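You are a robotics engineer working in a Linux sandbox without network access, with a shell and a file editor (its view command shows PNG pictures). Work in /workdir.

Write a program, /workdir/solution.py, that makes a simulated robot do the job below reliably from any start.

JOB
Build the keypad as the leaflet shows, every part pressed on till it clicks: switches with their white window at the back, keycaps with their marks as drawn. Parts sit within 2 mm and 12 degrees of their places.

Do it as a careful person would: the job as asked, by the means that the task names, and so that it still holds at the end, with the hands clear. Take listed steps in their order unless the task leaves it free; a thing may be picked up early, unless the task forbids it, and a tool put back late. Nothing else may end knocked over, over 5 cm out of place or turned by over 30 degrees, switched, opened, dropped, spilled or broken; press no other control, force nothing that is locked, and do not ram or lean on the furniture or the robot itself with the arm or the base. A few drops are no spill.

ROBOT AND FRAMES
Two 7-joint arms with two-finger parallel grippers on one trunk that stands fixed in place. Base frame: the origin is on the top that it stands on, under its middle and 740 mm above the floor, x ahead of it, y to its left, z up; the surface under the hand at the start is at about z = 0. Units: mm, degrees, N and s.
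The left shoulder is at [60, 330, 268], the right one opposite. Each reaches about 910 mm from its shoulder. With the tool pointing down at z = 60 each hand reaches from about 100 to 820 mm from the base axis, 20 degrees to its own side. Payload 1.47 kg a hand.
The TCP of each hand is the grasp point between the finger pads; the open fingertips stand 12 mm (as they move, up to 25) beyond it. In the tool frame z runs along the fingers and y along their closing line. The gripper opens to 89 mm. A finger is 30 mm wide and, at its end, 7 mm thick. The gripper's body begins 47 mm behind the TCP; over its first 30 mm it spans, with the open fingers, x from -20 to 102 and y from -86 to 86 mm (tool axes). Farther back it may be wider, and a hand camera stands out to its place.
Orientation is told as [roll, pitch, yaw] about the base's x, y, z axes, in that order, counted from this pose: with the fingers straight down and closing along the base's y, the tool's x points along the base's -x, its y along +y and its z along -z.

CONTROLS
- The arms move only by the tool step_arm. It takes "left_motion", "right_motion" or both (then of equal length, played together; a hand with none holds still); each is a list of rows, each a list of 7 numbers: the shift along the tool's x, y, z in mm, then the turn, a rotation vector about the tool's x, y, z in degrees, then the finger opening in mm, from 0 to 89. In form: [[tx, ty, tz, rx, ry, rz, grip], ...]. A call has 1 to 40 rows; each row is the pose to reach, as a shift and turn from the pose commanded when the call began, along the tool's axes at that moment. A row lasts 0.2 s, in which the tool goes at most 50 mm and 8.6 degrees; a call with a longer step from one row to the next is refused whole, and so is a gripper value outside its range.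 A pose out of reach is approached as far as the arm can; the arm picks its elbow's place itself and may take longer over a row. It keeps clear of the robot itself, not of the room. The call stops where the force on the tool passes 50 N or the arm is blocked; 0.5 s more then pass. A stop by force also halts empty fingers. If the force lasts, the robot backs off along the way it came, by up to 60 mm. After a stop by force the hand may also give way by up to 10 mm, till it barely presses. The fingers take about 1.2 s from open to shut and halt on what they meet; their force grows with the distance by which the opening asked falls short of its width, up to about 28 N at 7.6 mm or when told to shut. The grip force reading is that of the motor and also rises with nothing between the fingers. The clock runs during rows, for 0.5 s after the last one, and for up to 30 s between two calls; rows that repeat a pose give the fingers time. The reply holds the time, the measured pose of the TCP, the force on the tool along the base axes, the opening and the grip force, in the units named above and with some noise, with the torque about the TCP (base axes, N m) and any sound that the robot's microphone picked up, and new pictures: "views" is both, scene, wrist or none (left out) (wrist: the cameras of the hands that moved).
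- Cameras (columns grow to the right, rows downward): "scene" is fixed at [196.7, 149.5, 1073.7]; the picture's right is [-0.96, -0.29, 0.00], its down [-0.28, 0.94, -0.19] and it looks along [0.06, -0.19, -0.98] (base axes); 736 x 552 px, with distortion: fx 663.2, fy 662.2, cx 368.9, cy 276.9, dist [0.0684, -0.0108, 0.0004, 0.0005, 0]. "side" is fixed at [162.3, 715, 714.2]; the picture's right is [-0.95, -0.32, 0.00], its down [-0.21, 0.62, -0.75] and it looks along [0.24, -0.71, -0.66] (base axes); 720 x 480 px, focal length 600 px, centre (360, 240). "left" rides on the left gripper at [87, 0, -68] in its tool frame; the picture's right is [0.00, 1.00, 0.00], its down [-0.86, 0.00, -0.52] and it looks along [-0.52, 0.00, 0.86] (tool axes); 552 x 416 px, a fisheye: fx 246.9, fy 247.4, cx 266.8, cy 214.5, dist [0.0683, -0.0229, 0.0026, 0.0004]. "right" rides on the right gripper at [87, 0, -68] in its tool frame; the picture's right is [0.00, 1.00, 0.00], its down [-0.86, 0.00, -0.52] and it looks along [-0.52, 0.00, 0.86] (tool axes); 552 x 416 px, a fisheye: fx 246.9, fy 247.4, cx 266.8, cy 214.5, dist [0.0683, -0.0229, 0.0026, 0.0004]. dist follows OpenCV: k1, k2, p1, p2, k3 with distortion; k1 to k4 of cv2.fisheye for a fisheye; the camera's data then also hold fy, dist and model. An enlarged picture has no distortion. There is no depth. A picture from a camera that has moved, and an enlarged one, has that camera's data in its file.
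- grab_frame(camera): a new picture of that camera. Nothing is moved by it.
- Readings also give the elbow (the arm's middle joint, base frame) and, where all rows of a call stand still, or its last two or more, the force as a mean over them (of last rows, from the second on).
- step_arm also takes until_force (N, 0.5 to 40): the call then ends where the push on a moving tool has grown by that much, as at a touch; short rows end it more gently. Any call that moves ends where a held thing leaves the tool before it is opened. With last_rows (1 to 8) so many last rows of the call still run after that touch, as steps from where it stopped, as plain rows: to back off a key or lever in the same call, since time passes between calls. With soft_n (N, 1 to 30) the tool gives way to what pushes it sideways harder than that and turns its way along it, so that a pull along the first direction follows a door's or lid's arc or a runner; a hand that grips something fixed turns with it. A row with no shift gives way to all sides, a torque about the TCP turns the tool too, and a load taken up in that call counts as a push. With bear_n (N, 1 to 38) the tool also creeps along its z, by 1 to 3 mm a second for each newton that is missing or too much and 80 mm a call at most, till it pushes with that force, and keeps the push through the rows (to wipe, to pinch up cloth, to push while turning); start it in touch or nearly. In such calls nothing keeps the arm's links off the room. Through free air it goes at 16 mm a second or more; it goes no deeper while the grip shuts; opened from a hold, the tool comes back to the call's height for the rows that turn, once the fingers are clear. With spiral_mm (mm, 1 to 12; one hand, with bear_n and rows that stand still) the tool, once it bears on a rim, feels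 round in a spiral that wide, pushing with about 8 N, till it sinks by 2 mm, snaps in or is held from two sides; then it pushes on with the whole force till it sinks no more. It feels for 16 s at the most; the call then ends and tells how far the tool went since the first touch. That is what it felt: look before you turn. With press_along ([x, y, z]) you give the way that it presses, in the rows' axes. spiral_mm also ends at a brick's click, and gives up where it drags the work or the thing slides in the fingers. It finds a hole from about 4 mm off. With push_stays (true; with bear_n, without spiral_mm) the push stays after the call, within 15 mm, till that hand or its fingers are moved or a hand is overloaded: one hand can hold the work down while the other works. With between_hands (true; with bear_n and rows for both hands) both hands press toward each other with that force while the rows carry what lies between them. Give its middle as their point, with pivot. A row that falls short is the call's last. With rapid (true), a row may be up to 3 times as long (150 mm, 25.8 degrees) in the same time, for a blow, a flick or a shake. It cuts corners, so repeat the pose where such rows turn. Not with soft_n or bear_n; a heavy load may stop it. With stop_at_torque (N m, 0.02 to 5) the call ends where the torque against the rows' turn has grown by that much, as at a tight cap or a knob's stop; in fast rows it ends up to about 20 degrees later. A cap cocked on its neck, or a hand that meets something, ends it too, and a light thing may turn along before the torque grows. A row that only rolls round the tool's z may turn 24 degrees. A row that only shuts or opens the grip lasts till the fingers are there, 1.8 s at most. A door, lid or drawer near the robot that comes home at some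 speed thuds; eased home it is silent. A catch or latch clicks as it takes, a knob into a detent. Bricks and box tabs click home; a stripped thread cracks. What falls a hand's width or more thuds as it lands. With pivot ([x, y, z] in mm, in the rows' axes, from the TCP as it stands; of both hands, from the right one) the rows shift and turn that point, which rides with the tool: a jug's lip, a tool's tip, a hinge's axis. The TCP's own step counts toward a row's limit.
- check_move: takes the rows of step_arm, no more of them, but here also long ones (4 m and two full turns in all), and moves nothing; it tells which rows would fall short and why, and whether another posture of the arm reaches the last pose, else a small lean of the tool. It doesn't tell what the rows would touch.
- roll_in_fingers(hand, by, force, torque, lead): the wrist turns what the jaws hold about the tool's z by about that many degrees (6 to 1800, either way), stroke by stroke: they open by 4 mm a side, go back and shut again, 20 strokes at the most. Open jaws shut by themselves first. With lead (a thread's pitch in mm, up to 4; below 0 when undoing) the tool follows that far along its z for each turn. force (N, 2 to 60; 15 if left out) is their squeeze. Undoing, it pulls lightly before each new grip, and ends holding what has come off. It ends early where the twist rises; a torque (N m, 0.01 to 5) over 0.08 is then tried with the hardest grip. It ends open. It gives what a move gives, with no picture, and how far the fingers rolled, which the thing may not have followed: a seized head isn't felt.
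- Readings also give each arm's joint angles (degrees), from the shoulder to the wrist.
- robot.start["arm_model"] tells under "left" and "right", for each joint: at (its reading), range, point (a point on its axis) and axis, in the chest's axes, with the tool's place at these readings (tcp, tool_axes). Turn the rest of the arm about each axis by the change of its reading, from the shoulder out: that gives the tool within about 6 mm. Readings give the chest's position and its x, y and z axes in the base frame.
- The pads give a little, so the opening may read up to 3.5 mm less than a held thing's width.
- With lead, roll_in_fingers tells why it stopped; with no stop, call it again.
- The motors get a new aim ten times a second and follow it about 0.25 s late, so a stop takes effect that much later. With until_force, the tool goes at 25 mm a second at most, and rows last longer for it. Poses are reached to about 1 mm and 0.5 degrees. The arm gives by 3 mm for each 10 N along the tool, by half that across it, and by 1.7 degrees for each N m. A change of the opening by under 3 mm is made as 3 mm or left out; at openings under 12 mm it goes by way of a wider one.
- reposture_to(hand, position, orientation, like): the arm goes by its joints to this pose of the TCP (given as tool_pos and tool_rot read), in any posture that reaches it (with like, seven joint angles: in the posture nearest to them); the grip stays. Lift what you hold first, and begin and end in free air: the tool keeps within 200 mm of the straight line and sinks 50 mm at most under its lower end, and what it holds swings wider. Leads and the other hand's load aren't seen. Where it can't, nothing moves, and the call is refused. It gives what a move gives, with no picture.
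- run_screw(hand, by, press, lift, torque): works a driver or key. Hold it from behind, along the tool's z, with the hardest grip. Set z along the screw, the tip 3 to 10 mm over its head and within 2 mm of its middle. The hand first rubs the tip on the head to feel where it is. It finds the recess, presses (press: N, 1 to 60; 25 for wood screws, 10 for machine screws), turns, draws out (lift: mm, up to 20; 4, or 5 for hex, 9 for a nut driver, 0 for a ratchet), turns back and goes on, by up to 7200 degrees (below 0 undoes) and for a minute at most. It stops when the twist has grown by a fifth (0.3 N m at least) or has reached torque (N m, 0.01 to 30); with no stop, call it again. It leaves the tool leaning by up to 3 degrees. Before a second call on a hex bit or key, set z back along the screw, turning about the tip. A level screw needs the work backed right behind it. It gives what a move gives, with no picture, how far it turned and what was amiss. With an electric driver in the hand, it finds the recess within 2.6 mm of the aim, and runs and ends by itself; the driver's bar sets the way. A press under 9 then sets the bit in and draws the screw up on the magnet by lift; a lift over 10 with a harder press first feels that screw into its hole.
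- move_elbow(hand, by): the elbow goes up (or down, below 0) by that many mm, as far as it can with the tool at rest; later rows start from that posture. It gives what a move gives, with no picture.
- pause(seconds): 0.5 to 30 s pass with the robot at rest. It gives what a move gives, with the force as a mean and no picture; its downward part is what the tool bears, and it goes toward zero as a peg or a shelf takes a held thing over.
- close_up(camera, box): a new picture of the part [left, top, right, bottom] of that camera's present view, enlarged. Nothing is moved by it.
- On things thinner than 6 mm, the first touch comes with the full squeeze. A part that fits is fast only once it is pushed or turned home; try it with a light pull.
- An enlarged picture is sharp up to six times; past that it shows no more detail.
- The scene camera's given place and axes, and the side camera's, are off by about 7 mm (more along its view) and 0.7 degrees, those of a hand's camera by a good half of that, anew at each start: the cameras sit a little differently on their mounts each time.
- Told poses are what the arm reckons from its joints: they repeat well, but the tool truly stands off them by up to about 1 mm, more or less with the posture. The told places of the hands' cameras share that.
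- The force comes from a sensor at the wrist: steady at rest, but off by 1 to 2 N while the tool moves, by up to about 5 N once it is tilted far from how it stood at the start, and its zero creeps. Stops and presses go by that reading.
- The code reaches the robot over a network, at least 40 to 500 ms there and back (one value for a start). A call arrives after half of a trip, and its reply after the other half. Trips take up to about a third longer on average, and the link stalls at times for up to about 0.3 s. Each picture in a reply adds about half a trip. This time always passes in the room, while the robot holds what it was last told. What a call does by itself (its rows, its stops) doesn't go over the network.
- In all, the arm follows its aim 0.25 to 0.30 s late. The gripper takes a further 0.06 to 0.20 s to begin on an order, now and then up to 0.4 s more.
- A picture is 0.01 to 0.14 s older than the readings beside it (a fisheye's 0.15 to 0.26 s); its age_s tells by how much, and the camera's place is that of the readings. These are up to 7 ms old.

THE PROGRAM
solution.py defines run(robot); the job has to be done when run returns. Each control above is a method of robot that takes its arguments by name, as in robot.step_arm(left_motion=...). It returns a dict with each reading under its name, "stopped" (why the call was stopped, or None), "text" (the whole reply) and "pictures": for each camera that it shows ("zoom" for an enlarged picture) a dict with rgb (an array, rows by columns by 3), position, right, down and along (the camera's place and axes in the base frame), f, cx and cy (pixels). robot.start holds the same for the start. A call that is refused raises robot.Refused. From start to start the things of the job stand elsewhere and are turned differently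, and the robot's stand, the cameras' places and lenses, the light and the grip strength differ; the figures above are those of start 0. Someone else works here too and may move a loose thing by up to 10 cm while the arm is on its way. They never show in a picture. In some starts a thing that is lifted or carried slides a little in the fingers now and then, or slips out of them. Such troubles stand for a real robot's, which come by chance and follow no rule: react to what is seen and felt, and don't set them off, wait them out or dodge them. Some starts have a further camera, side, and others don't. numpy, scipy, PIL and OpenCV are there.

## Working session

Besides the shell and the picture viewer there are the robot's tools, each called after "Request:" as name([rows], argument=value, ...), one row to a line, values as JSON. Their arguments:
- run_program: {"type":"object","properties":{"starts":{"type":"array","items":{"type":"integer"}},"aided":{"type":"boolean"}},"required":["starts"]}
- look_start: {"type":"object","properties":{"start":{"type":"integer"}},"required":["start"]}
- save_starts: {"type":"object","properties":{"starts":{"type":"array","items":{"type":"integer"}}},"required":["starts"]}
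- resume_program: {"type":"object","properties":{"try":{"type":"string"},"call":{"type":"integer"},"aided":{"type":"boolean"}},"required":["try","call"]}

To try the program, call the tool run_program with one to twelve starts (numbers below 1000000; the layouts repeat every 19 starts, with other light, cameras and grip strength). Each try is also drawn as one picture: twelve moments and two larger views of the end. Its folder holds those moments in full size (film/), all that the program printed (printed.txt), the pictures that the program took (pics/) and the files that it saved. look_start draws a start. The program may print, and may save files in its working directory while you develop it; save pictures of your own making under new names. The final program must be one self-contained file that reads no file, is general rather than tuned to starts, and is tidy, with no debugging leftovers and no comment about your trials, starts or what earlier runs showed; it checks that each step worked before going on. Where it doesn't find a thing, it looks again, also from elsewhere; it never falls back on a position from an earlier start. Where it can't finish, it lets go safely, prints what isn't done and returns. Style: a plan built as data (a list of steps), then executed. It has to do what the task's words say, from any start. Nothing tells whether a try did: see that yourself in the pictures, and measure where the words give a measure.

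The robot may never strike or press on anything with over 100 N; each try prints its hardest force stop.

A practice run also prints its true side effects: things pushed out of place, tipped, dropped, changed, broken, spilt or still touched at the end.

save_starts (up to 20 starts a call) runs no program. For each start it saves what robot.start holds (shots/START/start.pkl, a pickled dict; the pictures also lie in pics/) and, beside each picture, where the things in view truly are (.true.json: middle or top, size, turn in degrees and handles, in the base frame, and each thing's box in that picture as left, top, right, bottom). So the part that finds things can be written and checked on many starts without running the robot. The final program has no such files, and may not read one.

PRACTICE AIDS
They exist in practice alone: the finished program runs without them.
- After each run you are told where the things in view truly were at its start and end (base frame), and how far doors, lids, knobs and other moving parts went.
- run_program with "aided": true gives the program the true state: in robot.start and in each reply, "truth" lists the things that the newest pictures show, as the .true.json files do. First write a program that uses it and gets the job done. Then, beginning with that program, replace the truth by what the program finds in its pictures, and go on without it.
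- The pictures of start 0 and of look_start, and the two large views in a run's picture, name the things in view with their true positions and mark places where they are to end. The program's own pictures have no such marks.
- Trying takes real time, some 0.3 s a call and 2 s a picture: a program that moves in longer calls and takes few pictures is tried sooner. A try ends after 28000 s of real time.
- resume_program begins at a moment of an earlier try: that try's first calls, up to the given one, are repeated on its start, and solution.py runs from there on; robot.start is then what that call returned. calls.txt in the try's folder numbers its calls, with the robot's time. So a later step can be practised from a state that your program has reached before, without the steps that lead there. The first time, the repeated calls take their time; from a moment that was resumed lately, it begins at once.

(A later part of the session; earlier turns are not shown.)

View /workdir/dev/m1.png

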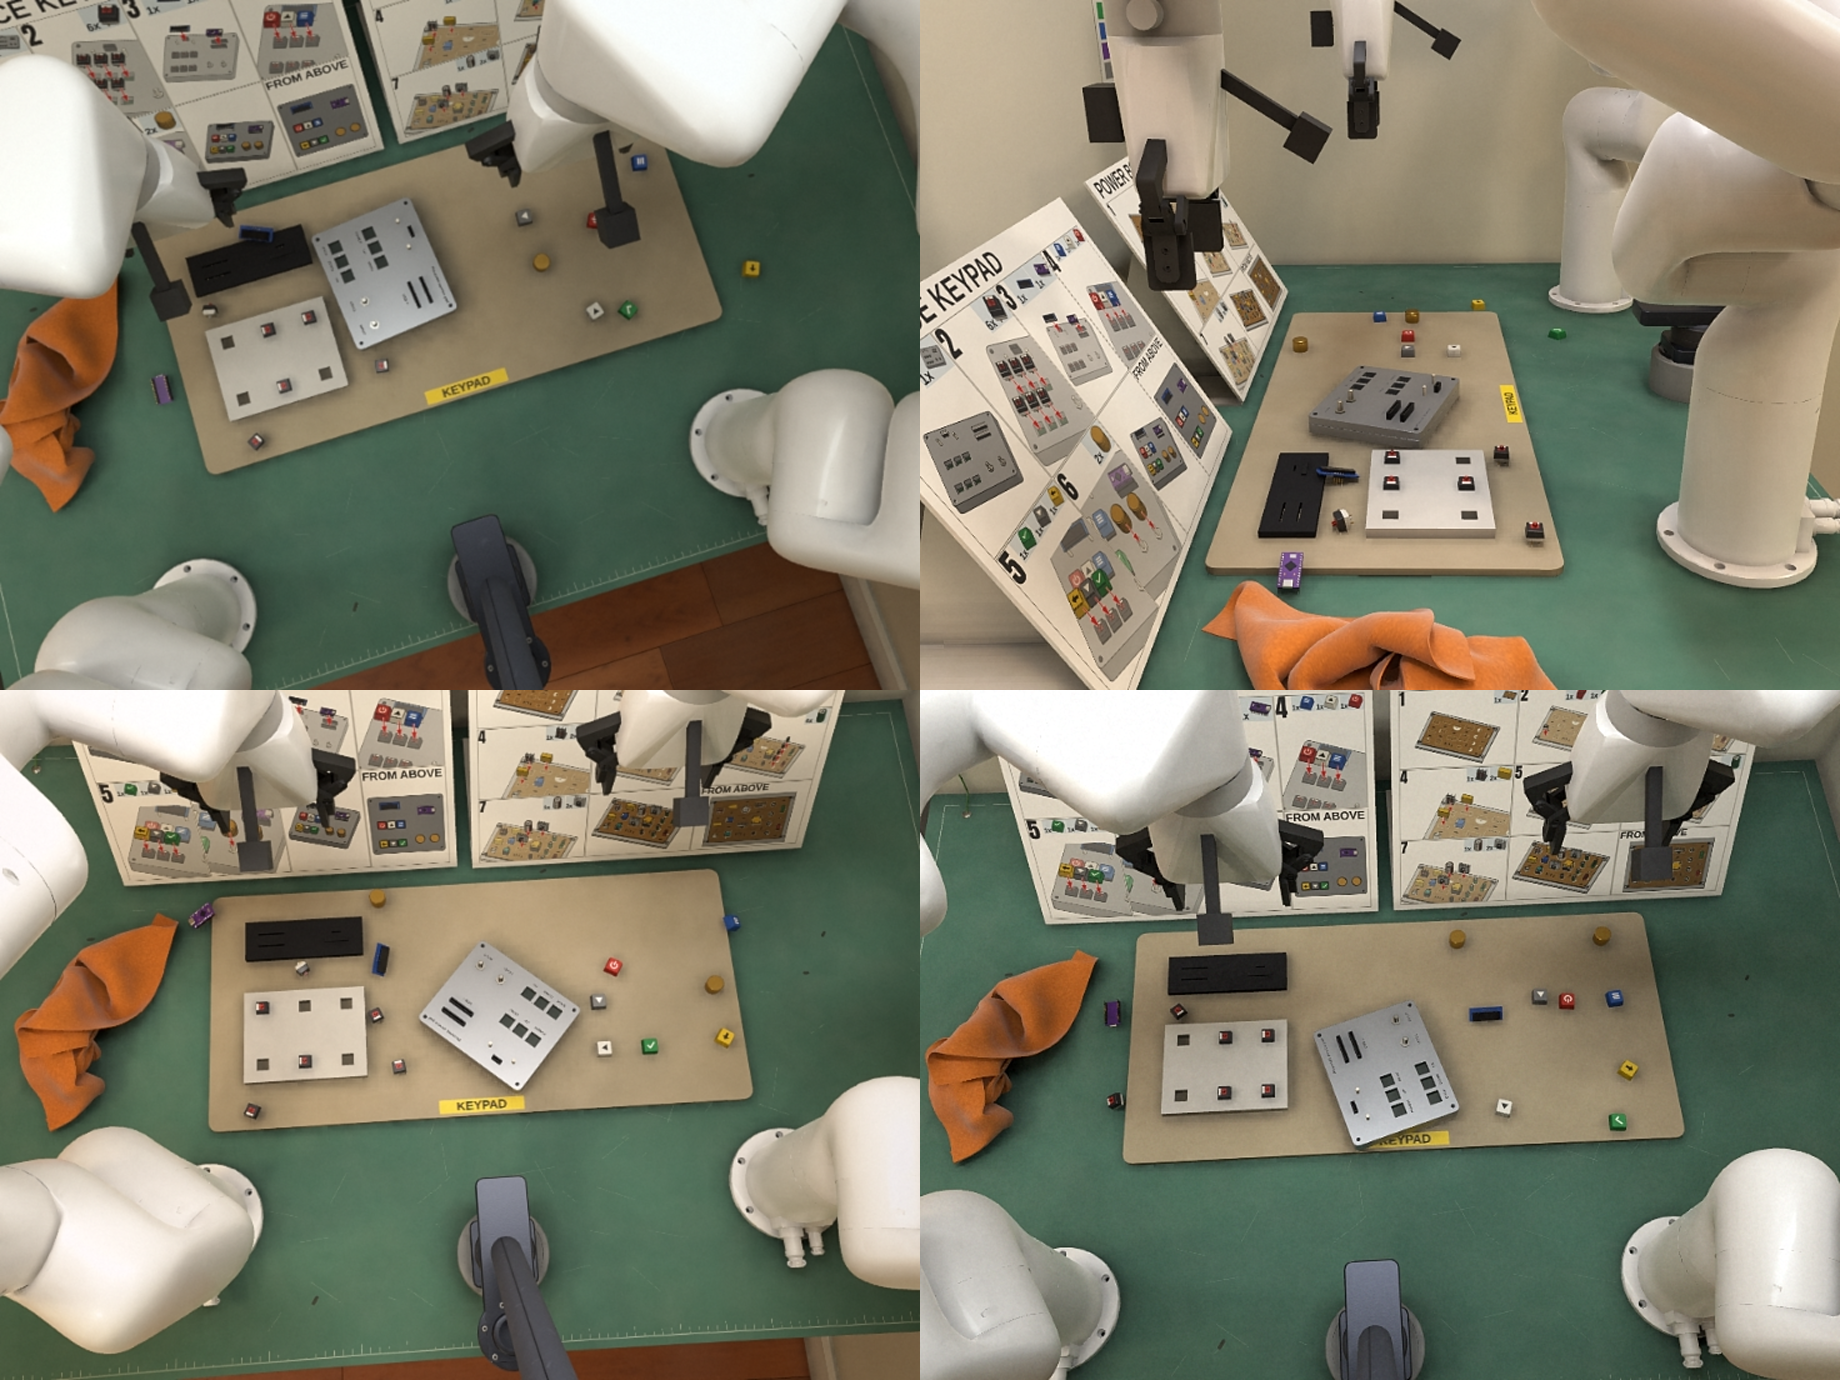

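View /workdir/dev/m2.png

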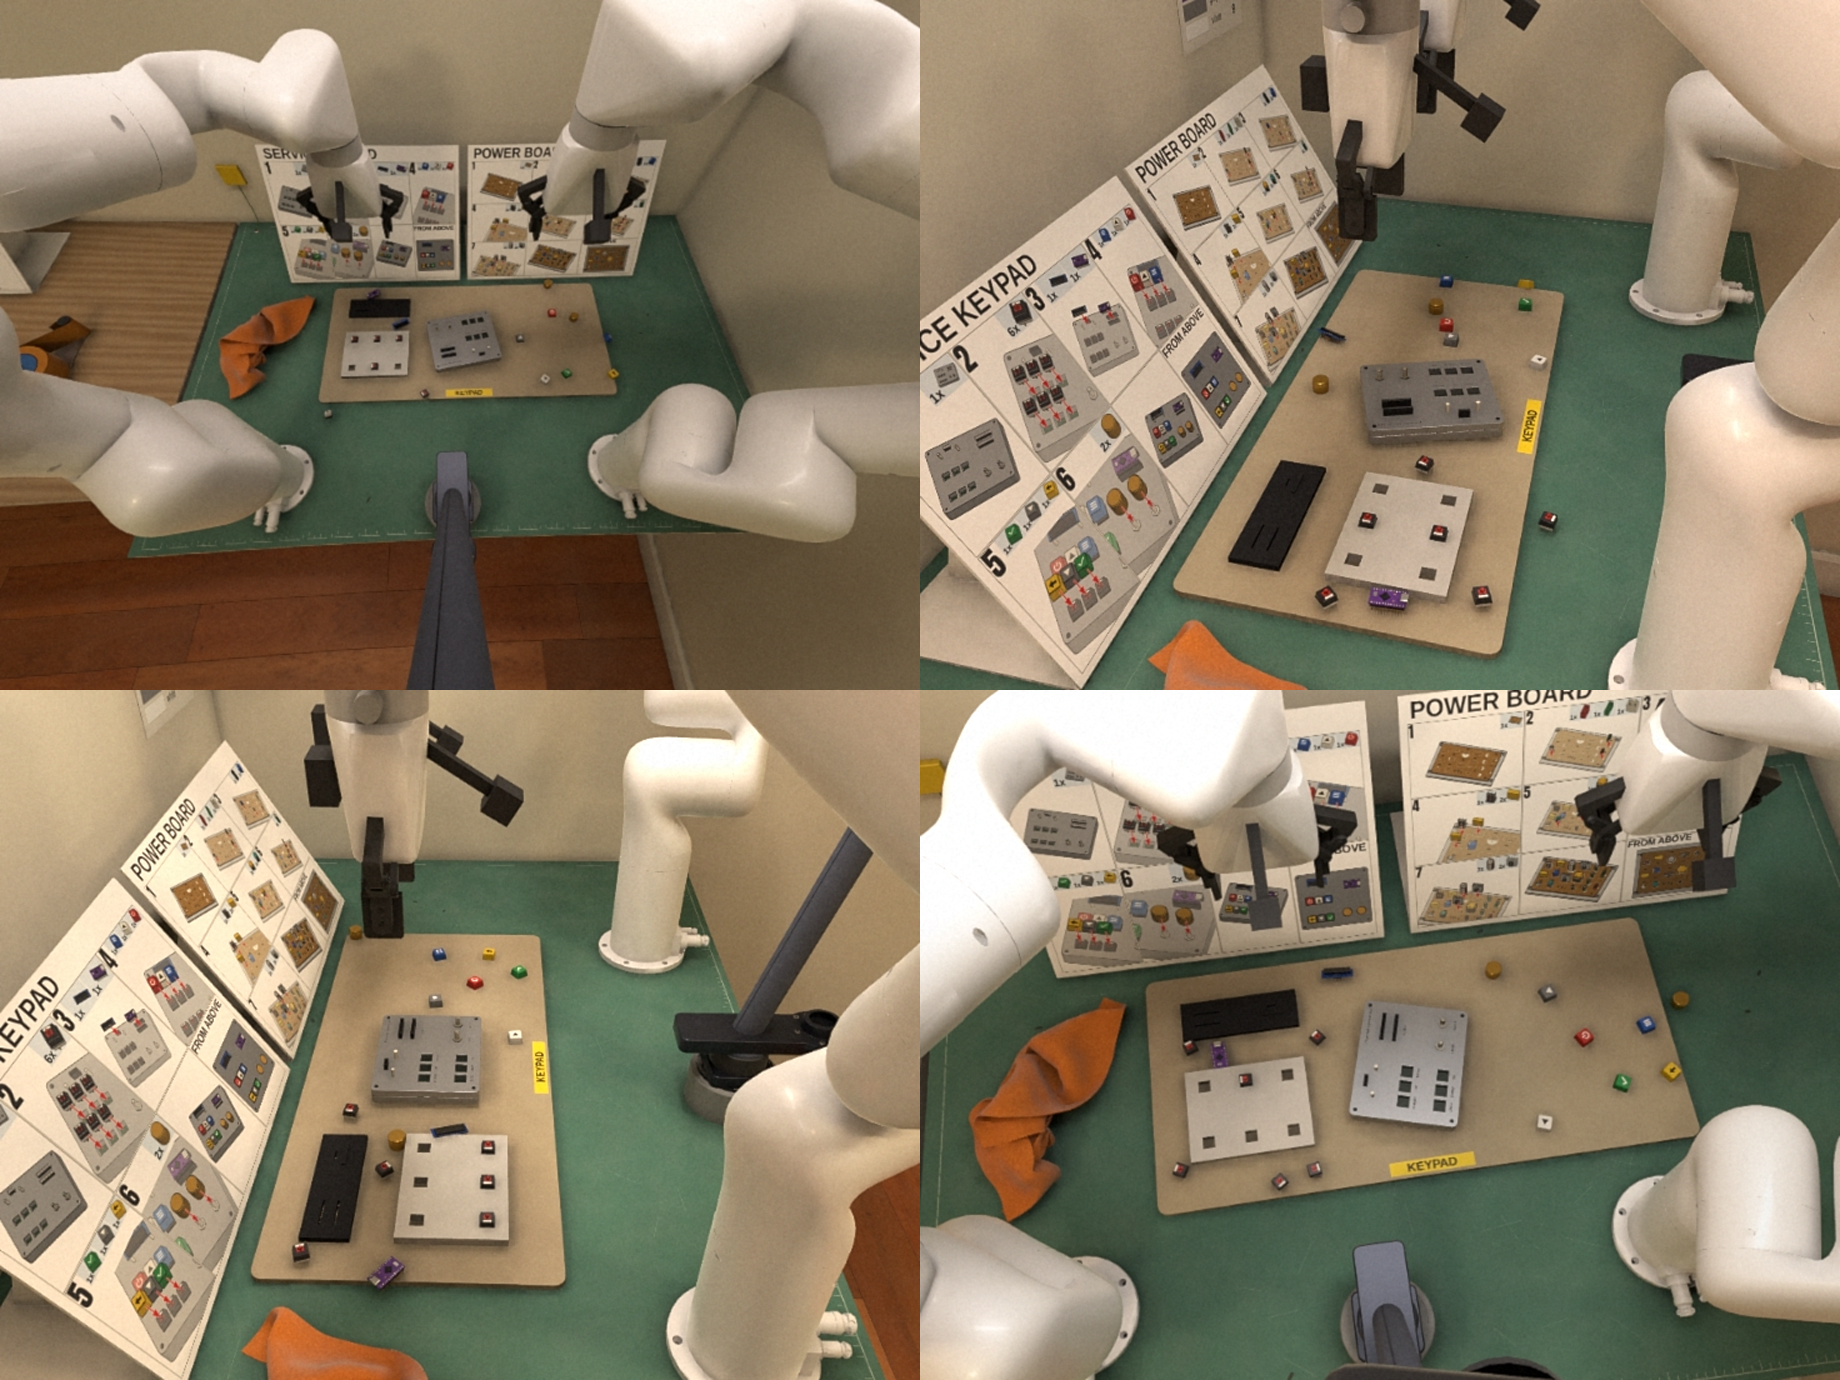

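View /workdir/dev/m3.png

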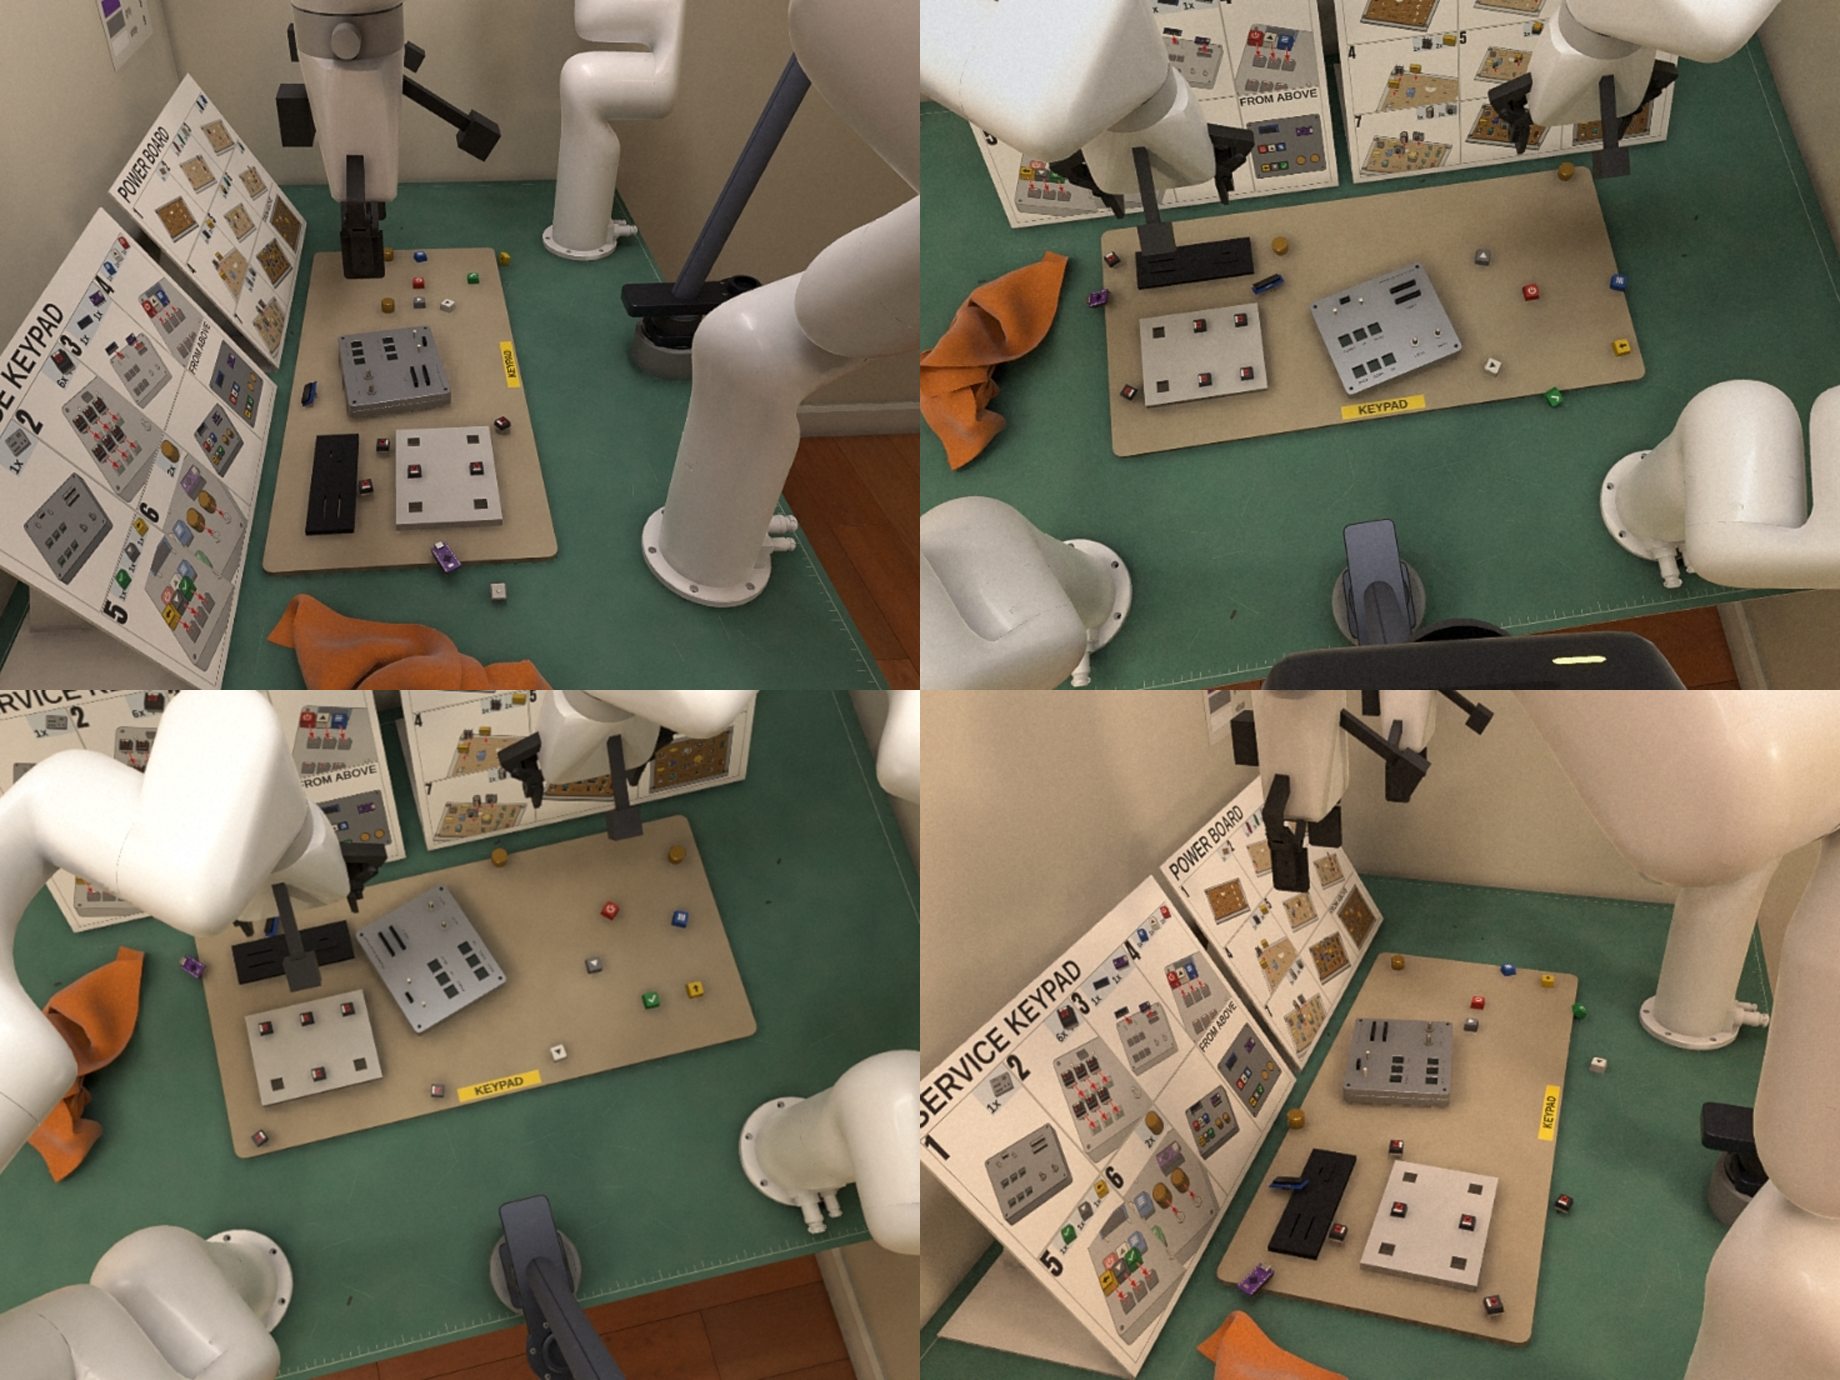

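View /workdir/dev/m4.png

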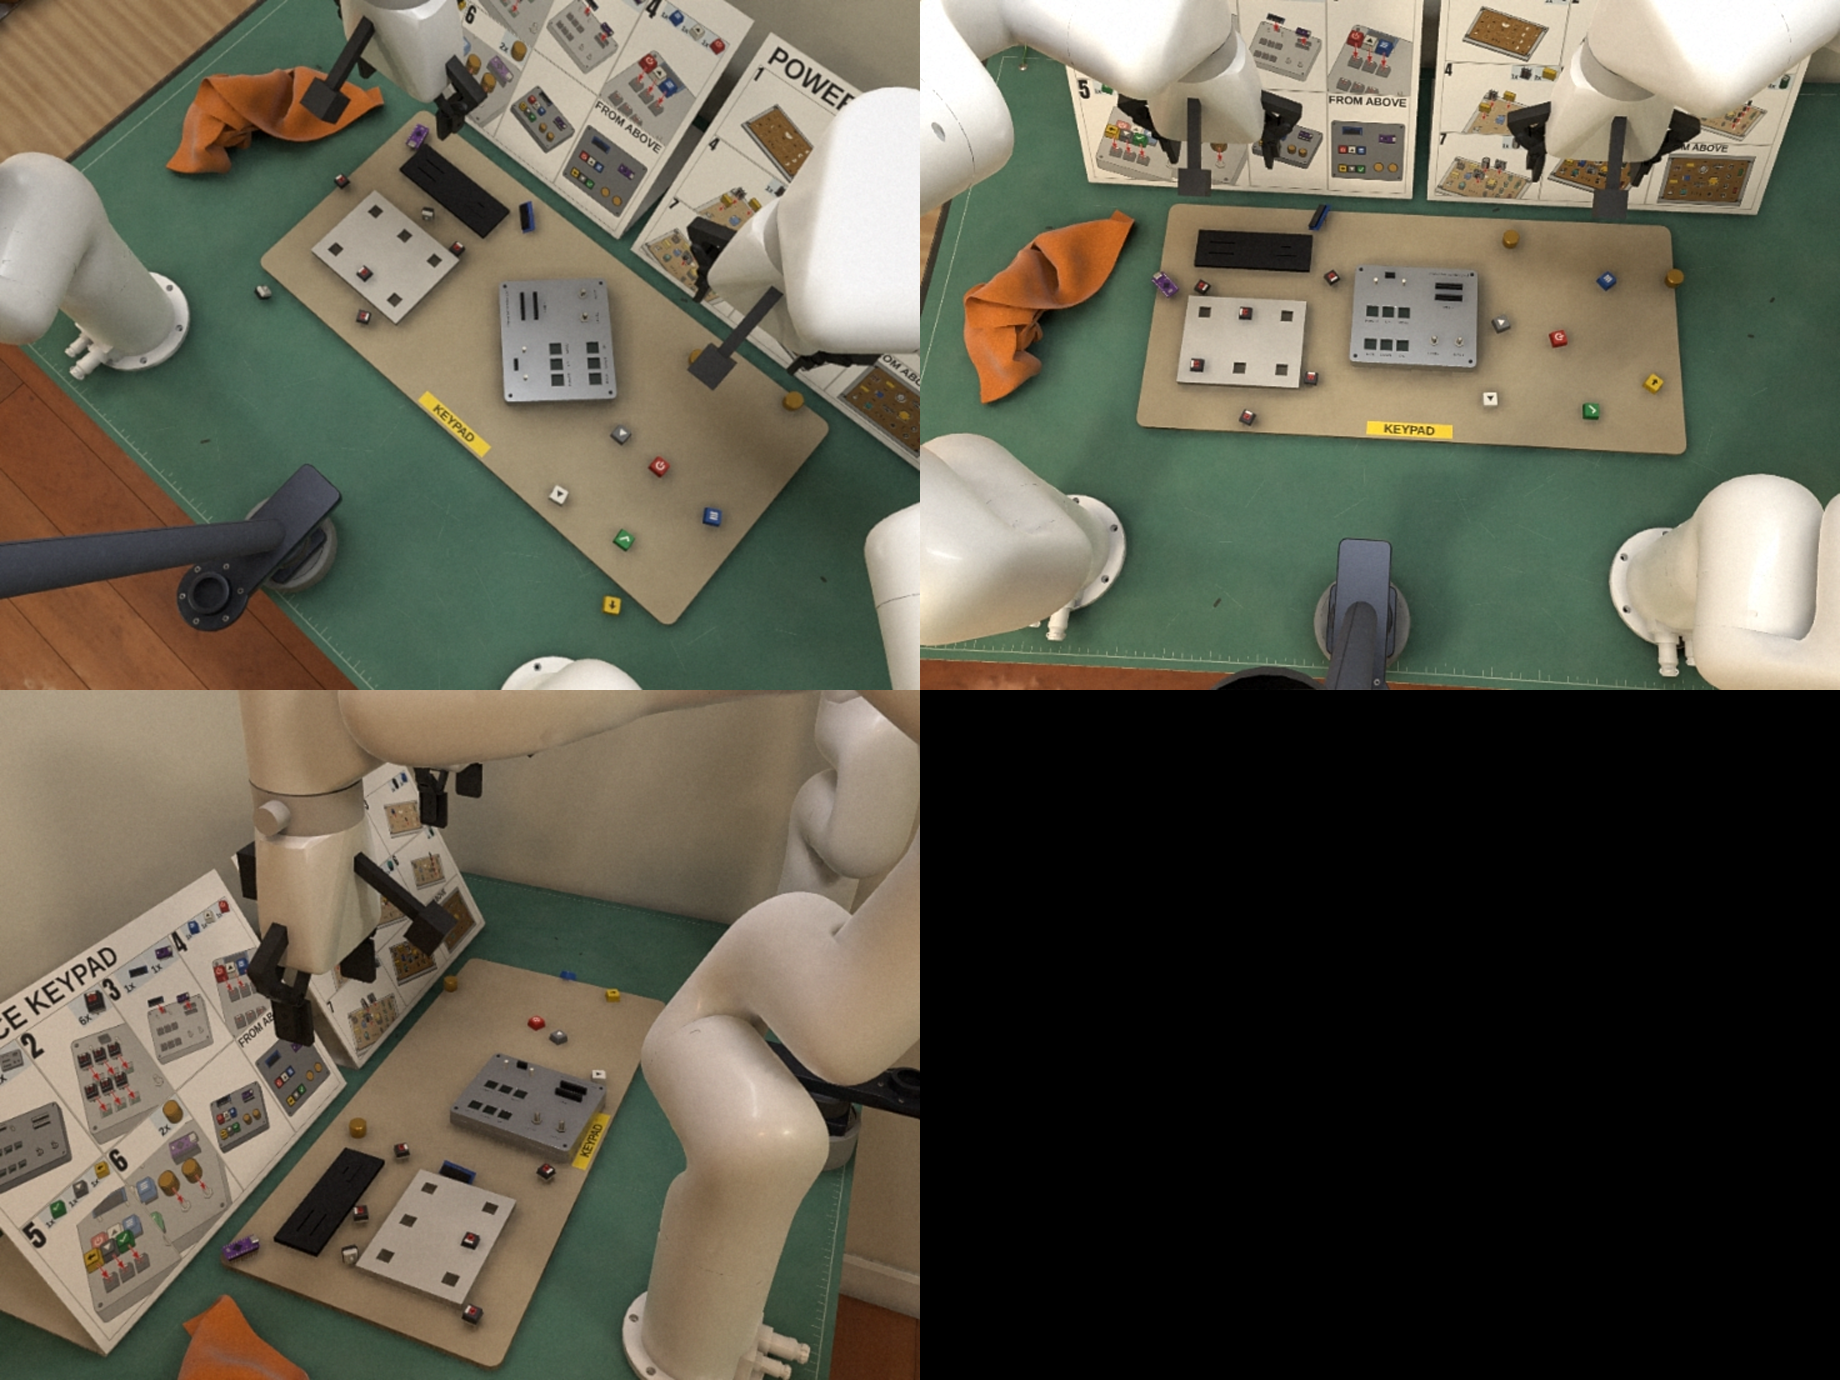

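Request:
look_start(start=10)

```text
time_s: 0.0
left_tool_pos: [368.2, 132.5, 337.8]
left_tool_rot: [0.2, -0.1, -0.1]
left_force: [0.0, 0.0, 0.0]
left_wrist_torque: [0.0, 0.0, 0.0]
left_finger_gap: 88.8
left_gripper_force: 0.0
left_joint angles: [61.1, -24.0, -22.5, 120.2, -9.2, 82.3, -138.5]
left_elbow: [41.0, 405.0, 555.0]
right_tool_pos: [427.8, -176.5, 279.2]
right_tool_rot: [0.0, 0.0, 0.0]
right_force: [0.0, 0.0, 0.0]
right_wrist_torque: [0.0, 0.0, 0.0]
right_finger_gap: 88.8
right_gripper_force: 0.0
right_joint angles: [82.1, -25.9, -50.2, 123.5, -20.3, 74.7, -139.5]
right_elbow: [87.0, -432.1, 546.0]
chest position: [0.0, 0.1, 268.1]
chest axes: [[1.0, 0.0004, 0.0], [-0.0004, 1.0, 0.0], [0.0, 0.0, 1.0]]
pictures: runs/002_start10/pics/000_scene.png, runs/002_start10/pics/000_right.png, runs/002_start10/pics/000_left.png, runs/002_start10/pics/000_side.png
```

```bash
cd /workdir; cat > dev/base.py <<'EOF'
import math, pickle
import numpy as np
import cv2
from scipy.spatial.transform import Rotation as Rot

DOWN = np.diag([-1.0, 1.0, -1.0])
def rot_of(rpy):
    return Rot.from_euler('xyz', rpy, degrees=True).as_matrix() @ DOWN
def Rz(a): return Rot.from_euler('z', a, degrees=True).as_matrix()
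def Ry(a): return Rot.from_euler('y', a, degrees=True).as_matrix()
def Rx(a): return Rot.from_euler('x', a, degrees=True).as_matrix()
class Hand:
    def __init__(s, robot, side):
        s.robot, s.side = robot, side
        s.read(robot.start); s.p = s.mp.copy(); s.R = s.mR.copy(); s.grip = 89
    def read(s, r):
        s.last = r
        s.mp = np.array(r[s.side + '_tool_pos'], float); s.mR = rot_of(r[s.side + '_tool_rot'])
        s.gap = r[s.side + '_finger_gap']; s.force = np.array(r[s.side+'_force'])
    def go(s, p=None, R=None, grip=None, step=40, hold=1, **kw):
        p = s.p if p is None else np.array(p, float); R = s.R if R is None else R
        grip = s.grip if grip is None else grip
        d = s.R.T @ (p - s.p); rv = Rot.from_matrix(s.R.T @ R).as_rotvec(degrees=True)
        n = max(1, int(math.ceil(max(np.linalg.norm(d) / step, np.linalg.norm(rv) / 8))))
        rows = [[*map(float, d * k / n), *map(float, rv * k / n), float(grip)] for k in range(1, n + 1)]
        rows += [rows[-1]] * hold
        r = s.robot.step_arm(**{s.side + '_motion': rows}, **kw)
        s.read(r); s.p, s.R, s.grip = p, R, grip
        if r['stopped']:
            print('STOP', r['stopped']); s.p, s.R = s.mp.copy(), s.mR.copy()
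        return r
def save(name, pic):
    cv2.imwrite(name + '.png', pic['rgb'][:, :, ::-1])
    pickle.dump(pic, open(name + '.pkl', 'wb'))
EOF
cat dev/base.py > solution.py; cat >> solution.py <<'EOF'
def run(robot):
    import os, time
    print(os.getcwd())
    print(robot.start.get('truth'))
    L, Rr = Hand(robot, 'left'), Hand(robot, 'right')
    r = Rr.go([300, -330, 300])
    print(r['text'])
    r = L.go([450, 170, 300], views='wrist')
    print(r['text']); print(r.keys())
    print(r.get('truth'))
    for box in ([130, 170, 280, 283], [270, 170, 420, 283], [130, 270, 280, 383],[270, 270, 420, 383]):
        t=time.time()
        z = robot.close_up(camera='left', box=box)
        print(time.time()-t, z['text'], {k: (v.shape if k == 'rgb' else v) for k, v in z['pictures']['zoom'].items()})
    r = L.go([400, -40, 100], views='wrist')
    z = robot.close_up(camera='left', box=[170, 130, 370, 300])
    print(z['text'], {k: (v.shape if k == 'rgb' else v) for k, v in z['pictures']['zoom'].items()})
    print(z.get('truth'))
    r = L.go([340, 330, 300], views='both')
EOF
```

```text
(no output)
```

Request:
run_program(starts=[17], aided=true)

```text
start 17: the program ran to its end; ended at 12 s after 9 calls; force stops 0; side effects: none; picture: runs/003_start17/film.png
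truly, at the start (base frame, mm): keypad case middle [358.0, -40.0, 26.0], turned -90.0 degrees; key switch middle [282.0, 214.0, 19.0], turned 0.0 degrees; key switch middle [221.0, 148.0, 17.0], turned -112.0 degrees; key switch middle [273.0, 78.0, 17.0], turned -95.0 degrees; key switch middle [385.0, 222.0, 17.0], turned 152.0 degrees; key switch middle [352.0, 165.0, 19.0], turned 0.0 degrees; key switch middle [407.0, 64.0, 17.0], turned 128.0 degrees; red keycap middle [343.0, -215.0, 13.0], turned -165.0 degrees; white keycap middle [260.0, -134.0, 13.0], turned 95.0 degrees; blue keycap middle [425.0, -276.0, 13.0], turned -47.0 degrees; yellow keycap middle [292.0, -326.0, 13.0], turned 143.0 degrees; grey keycap middle [359.0, -146.0, 13.0], turned 26.0 degrees; green keycap middle [254.0, -252.0, 13.0], turned -1.0 degrees; knurled knob middle [474.0, -157.0, 16.0], turned -9.0 degrees; knurled knob middle [430.0, -357.0, 16.0], turned 19.0 degrees; controller module middle [387.0, 268.0, 14.0], turned 46.0 degrees
truly, at the end (base frame, mm): keypad case middle [358.0, -40.0, 26.0], turned -90.0 degrees; key switch middle [282.0, 214.0, 19.0], turned 0.0 degrees; key switch middle [221.0, 148.0, 17.0], turned -112.0 degrees; key switch middle [273.0, 78.0, 17.0], turned -95.0 degrees; key switch middle [385.0, 222.0, 17.0], turned 152.0 degrees; key switch middle [352.0, 165.0, 19.0], turned 0.0 degrees; key switch middle [407.0, 64.0, 17.0], turned 128.0 degrees; red keycap middle [343.0, -215.0, 13.0], turned -165.0 degrees; white keycap middle [260.0, -134.0, 13.0], turned 95.0 degrees; blue keycap middle [425.0, -276.0, 13.0], turned -47.0 degrees; yellow keycap middle [292.0, -326.0, 13.0], turned 143.0 degrees; grey keycap middle [359.0, -146.0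, 13.0], turned 26.0 degrees; green keycap middle [254.0, -252.0, 13.0], turned -1.0 degrees; knurled knob middle [474.0, -157.0, 16.0], turned -9.0 degrees; knurled knob middle [430.0, -357.0, 16.0], turned 19.0 degrees; controller module middle [387.0, 268.0, 14.0], turned 46.0 degrees
 times; it has an f, cx and cy of its own {'position': array([311.5, -40.1, 167.4]), 'right': array([-0.0027,  1.    , -0.001 ]), 'down': array([0.8548, 0.0028, 0.5189]), 'along': array([ 5.189e-01,  6.000e-04, -8.548e-01]), 'f': 628.5, 'cx': 266.2, 'cy': 274.4, 'age_s': 0.23, 'rgb': (552, 552, 3)}
[{'name': 'keypad case', 'centre': [358.0, -40.0, 26.0], 'size': [150.0, 128.0, 35.0], 'yaw': -90.0, 'tilt': 0, 'foot_top_z': [8.0, 43.0]}, {'name': 'key switch', 'centre': [282.0, 214.0, 19.0], 'size': [16.0, 16.0, 18.0], 'yaw': 0.0, 'tilt': 0, 'foot_top_z': [10.0, 28.0]}, {'name': 'key switch', 'centre': [221.0, 148.0, 17.0], 'size': [16.0, 16.0, 18.0], 'yaw': -112.0, 'tilt': 0, 'foot_top_z': [8.0, 26.0]}, {'name': 'key switch', 'centre': [273.0, 78.0, 17.0], 'size': [16.0, 16.0, 18.0], 'yaw': -95.0, 'tilt': 0, 'foot_top_z': [8.0, 26.0]}, {'name': 'key switch', 'centre': [385.0, 222.0, 17.0], 'size': [16.0, 16.0, 18.0], 'yaw': 152.0, 'tilt': 0, 'foot_top_z': [8.0, 26.0]}, {'name': 'key switch', 'centre': [352.0, 165.0, 19.0], 'size': [16.0, 16.0, 18.0], 'yaw': 0.0, 'tilt': 0, 'foot_top_z': [10.0, 28.0]}, {'name': 'key switch', 'centre': [407.0, 64.0, 17.0], 'size': [16.0, 16.0, 18.0], 'yaw': 128.0, 'tilt': 0, 'foot_top_z': [8.0, 26.0]}, {'name': 'red keycap', 'centre': [343.0, -215.0, 13.0], 'size': [18.0, 18.0, 10.0], 'yaw': -165.0, 'tilt': 0, 'foot_top_z': [8.0, 19.0]}, {'name': 'white keycap', 'centre': [260.0, -134.0, 13.0], 'size': [18.0, 18.0, 10.0], 'yaw': 95.0, 'tilt': 0, 'foot_top_z':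 [8.0, 19.0]}, {'name': 'blue keycap', 'centre': [425.0, -276.0, 13.0], 'size': [18.0, 18.0, 10.0], 'yaw': -47.0, 'tilt': 0, 'foot_top_z': [8.0, 19.0]}, {'name': 'yellow keycap', 'centre': [292.0, -326.0, 13.0], 'size': [18.0, 18.0, 10.0], 'yaw': 143.0, 'tilt': 0, 'foot_top_z': [8.0, 19.0]}, {'name': 'grey keycap', 'centre': [359.0, -146.0, 13.0], 'size': [18.0, 18.0, 10.0], 'yaw': 26.0, 'tilt': 0, 'foot_top_z': [8.0, 19.0]}, {'name': 'green keycap', 'centre': [254.0, -252.0, 13.0], 'size': [18.0, 18.0, 10.0], 'yaw': -1.0, 'tilt': 0, 'foot_top_z': [8.0, 19.0]}, {'name': 'knurled knob', 'centre': [474.0, -157.0, 16.0], 'size': [20.0, 20.0, 16.0], 'yaw': -9.0, 'tilt': 0, 'foot_top_z': [8.0, 24.0]}, {'name': 'knurled knob', 'centre': [430.0, -357.0, 16.0], 'size': [20.0, 20.0, 16.0], 'yaw': 19.0, 'tilt': 0, 'foot_top_z': [8.0, 24.0]}, {'name': 'controller module', 'centre': [387.0, 268.0, 14.0], 'size': [34.0, 18.0, 13.0], 'yaw': 46.0, 'tilt': 0, 'foot_top_z': [8.0, 21.0]}]
```

```bash
cd /workdir; ls -R runs/003_start17; cat runs/003_start17/calls.txt | cut -c1-300; cut -c1-600 runs/003_start17/printed.txt
```

```text
runs/003_start17:
calls.txt
film
film.png
pics
printed.txt
solution.py

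runs/003_start17/film:
00_0s.png
01_0s.png
02_5s.png
03_5s.png
04_5s.png
05_5s.png
06_12s.png
07_12s.png
08_12s.png
09_12s.png
10_12s.png
11_12s.png

runs/003_start17/pics:
000_left.json
000_left.png
000_right.json
000_right.png
000_scene.json
000_scene.png
000_side.json
000_side.png
002_left.json
002_left.png
003_zoom.json
003_zoom.png
004_zoom.json
004_zoom.png
005_zoom.json
005_zoom.png
007_zoom.json
007_zoom.png
008_left.json
008_left.png
009_zoom.json
009_zoom.png
010_left.json
010_left.png
010_scene.json
010_scene.png
1 3.0 s step_arm
2 4.3 s step_arm
3 4.6 s close_up
4 4.9 s close_up
5 5.2 s close_up
6 5.5 s close_up
7 8.2 s step_arm
8 8.5 s close_up
9 11.7 s step_arm
/workdir/runs/003_start17
[{'name': 'keypad case', 'centre': [358.0, -40.0, 26.0], 'size': [150.0, 128.0, 35.0], 'yaw': -90.0, 'tilt': 0, 'foot_top_z': [8.0, 43.0]}, {'name': 'key switch', 'centre': [282.0, 214.0, 19.0], 'size': [16.0, 16.0, 18.0], 'yaw': 0.0, 'tilt': 0, 'foot_top_z': [10.0, 28.0]}, {'name': 'key switch', 'centre': [221.0, 148.0, 17.0], 'size': [16.0, 16.0, 18.0], 'yaw': -112.0, 'tilt': 0, 'foot_top_z': [8.0, 26.0]}, {'name': 'key switch', 'centre': [273.0, 78.0, 17.0], 'size': [16.0, 16.0, 18.0], 'yaw': -95.0, 'tilt': 0, 'foot_top_z': [8.0, 26.0]}, {'name': 'key switch', 'centre': [385.0, 222.0, 17.0]
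STOP stopped in row 6 (right hand): the arm was blocked (forearm on something outside); the commanded pose is now the measured one
time_s: 3.0
left_tool_pos: [432.5, 166.1, 251.4]
left_tool_rot: [0.0, 0.0, 0.1]
left_force: [0.1, 0.1, -0.1]
left_wrist_torque: [-0.01, 0.01, -0.01]
left_finger_gap: 88.7
left_gripper_force: 0.2
left_joint angles: [38.9, -13.2, -14.0, 126.6, -3.5, 66.3, -153.2]
left_elbow: [54.2, 350.9, 565.0]
right_tool_pos: [308.3, -320.1, 299.8]
right_tool_rot: [0.4, -0.5, -0.3]
right_force: [0.3, 0.5, -0.2]
right_wrist_torque: [-0.07, 0.05, 0.0]
right_finger_gap: 88.7
right_gripper_force: 0.1
right_joint angles: [59.9, -62.3, -33.7, 140.8, -29.6, 95.4, -140.4]
right_elbow: [-34.9, -551.9, 443.0]
right joints allow a turn about the tool's z of: [360.0, -100.0]
the right forearm leant on something, up to 139 N
chest position: [-0.1, -0.0, 267.9]
chest axes: [[1.0, -0.0002, 0.0], [0.0002, 1.0, 0.0], [0.0, 0.0, 1.0]]
hardest press of base, trunk or arm so far: 136 N
stops so far: 1
stopped in row 6 (right hand): the arm was blocked (forearm on something outside); the commanded pose is now the measured one
time_s: 4.3
left_tool_pos: [449.9, 170.4, 299.9]
left_tool_rot: [0.0, 0.0, 0.1]
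left_force: [0.1, -0.2, -0.2]
left_wrist_torque: [0.05, 0.01, -0.01]
left_finger_gap: 88.7
left_gripper_force: 0.1
left_joint angles: [38.4, -11.6, -14.6, 117.0, -3.0, 74.2, -155.0]
left_elbow: [61.0, 346.1, 565.1]
right_tool_pos: [308.3, -320.3, 299.7]
right_tool_rot: [0.3, -0.4, -0.3]
right_force: [0.2, 0.1, -0.1]
right_wrist_torque: [-0.02, 0.02, 0.0]
right_finger_gap: 88.7
right_gripper_force: 0.0
right_joint angles: [59.9, -62.3, -33.7, 140.8, -29.6, 95.5, -140.4]
right_elbow: [-34.9, -551.9, 443.0]
left joints allow a turn about the tool's z of: [20.0, -330.0]
chest position: [-0.0, -0.0, 267.9]
chest axes: [[1.0, 0.0, 0.0], [0.0, 1.0, 0.0], [0.0, 0.0, 1.0]]
hardest press of base, trunk or arm so far: 136 N
stops so far: 1
dict_keys(['stopped', 'text', 'time_s', 'left_tool_pos', 'left_tool_rot', 'left_force', 'left_wrist_torque', 'left_finger_gap', 'left_gripper_force', 'left_joint angles', 'left_elbow', 'right_tool_pos', 'right_tool_rot', 'right_force', 'right_wrist_torque', 'right_finger_gap', 'right_gripper_force', 'right_joint angles', 'right_elbow', "left joints allow a turn about the tool's z of", 'chest position', 'chest axes', 'hardest press of base, trunk or arm so far', 'stops so far', 'truth', 'pictures'])
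[{'name': 'keypad case', 'centre': [358.0, -40.0, 26.0], 'size': [150.0, 128.0, 35.0], 'yaw': -90.0, 'tilt': 0, 'foot_top_z': [8.0, 43.0]}, {'name': 'key switch', 'centre': [282.0, 214.0, 19.0], 'size': [16.0, 16.0, 18.0], 'yaw': 0.0, 'tilt': 0, 'foot_top_z': [10.0, 28.0]}, {'name': 'key switch', 'centre': [221.0, 148.0, 17.0], 'size': [16.0, 16.0, 18.0], 'yaw': -112.0, 'tilt': 0, 'foot_top_z': [8.0, 26.0]}, {'name': 'key switch', 'centre': [273.0, 78.0, 17.0], 'size': [16.0, 16.0, 18.0], 'yaw': -95.0, 'tilt': 0, 'foot_top_z': [8.0, 26.0]}, {'name': 'key switch', 'centre': [385.0, 222.0, 17.0]
0.43928050994873047 3.32 times; it has an f, cx and cy of its own {'position': array([362. , 170.6, 367.3]), 'right': array([-3.1e-03,  1.0e+00, -8.0e-04]), 'down': array([0.8548, 0.003 , 0.5191]), 'along': array([ 0.5191,  0.001 , -0.8548]), 'f': 818.5, 'cx': 507.1, 'cy': 230.3, 'age_s': 0.23, 'rgb': (552, 552, 3)}
0.4145185947418213 3.20 times; it has an f, cx and cy of its own {'position': array([362. , 170.6, 367.2]), 'right': array([-3.1e-03,  1.0e+00, -7.0e-04]), 'down': array([0.8548, 0.0029, 0.5191]), 'along': array([ 0.5191,  0.001 , -0.8548]), 'f': 789.2, 'cx': -10.4, 'cy': 230.7, 'age_s': 0.242, 'rgb': (552, 552, 3)}
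0.42225074768066406 2.89 times; it has an f, cx and cy of its own {'position': array([362. , 170.6, 367.2]), 'right': array([-3.e-03,  1.e+00, -7.e-04]), 'down': array([0.8548, 0.0029, 0.5191]), 'along': array([ 0.5191,  0.001 , -0.8548]), 'f': 713.5, 'cx': 507.8, 'cy': -117.6, 'age_s': 0.241, 'rgb': (552, 552, 3)}
0.544069766998291 2.76 times; it has an f, cx and cy of its own {'position': array([361.9, 170.6, 367.2]), 'right': array([-3.1e-03,  1.0e+00, -8.0e-04]), 'down': array([0.8548, 0.003 , 0.5191]), 'along': array([ 0.5191,  0.0009, -0.8548]), 'f': 681.3, 'cx': -9.1, 'cy': -109.6, 'age_s': 0.26, 'rgb': (552, 552, 3)}
2.55 times; it has an f, cx and cy of its own {'position': array([311.5, -40.1, 167.4]), 'right': array([-0.0027,  1.    , -0.001 ]), 'down': array([0.8548, 0.0028, 0.5189]), 'along': array([ 5.189e-01,  6.000e-04, -8.548e-01]), 'f': 628.5, 'cx': 266.2, 'cy': 274.4, 'age_s': 0.23, 'rgb': (552, 552, 3)}
[{'name': 'keypad case', 'centre': [358.0, -40.0, 26.0], 'size': [150.0, 128.0, 35.0], 'yaw': -90.0, 'tilt': 0, 'foot_top_z': [8.0, 43.0]}, {'name': 'key switch', 'centre': [282.0, 214.0, 19.0], 'size': [16.0, 16.0, 18.0], 'yaw': 0.0, 'tilt': 0, 'foot_top_z': [10.0, 28.0]}, {'name': 'key switch', 'centre': [221.0, 148.0, 17.0], 'size': [16.0, 16.0, 18.0], 'yaw': -112.0, 'tilt': 0, 'foot_top_z': [8.0, 26.0]}, {'name': 'key switch', 'centre': [273.0, 78.0, 17.0], 'size': [16.0, 16.0, 18.0], 'yaw': -95.0, 'tilt': 0, 'foot_top_z': [8.0, 26.0]}, {'name': 'key switch', 'centre': [385.0, 222.0, 17.0]
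```

```bash
cd /workdir; python3 -c "
import cv2, numpy as np
p='runs/003_start17/pics/'
ims=[cv2.rotate(cv2.imread(p+f'00{i}_zoom.png'),cv2.ROTATE_180) for i in (7,5,4,3)]
cv2.imwrite('dev/v.png',cv2.resize(np.vstack([np.hstack(ims[:2]),np.hstack(ims[2:])]),None,fx=1.4,fy=1.4,interpolation=cv2.INTER_CUBIC))
"
```

```text
(no output)
```

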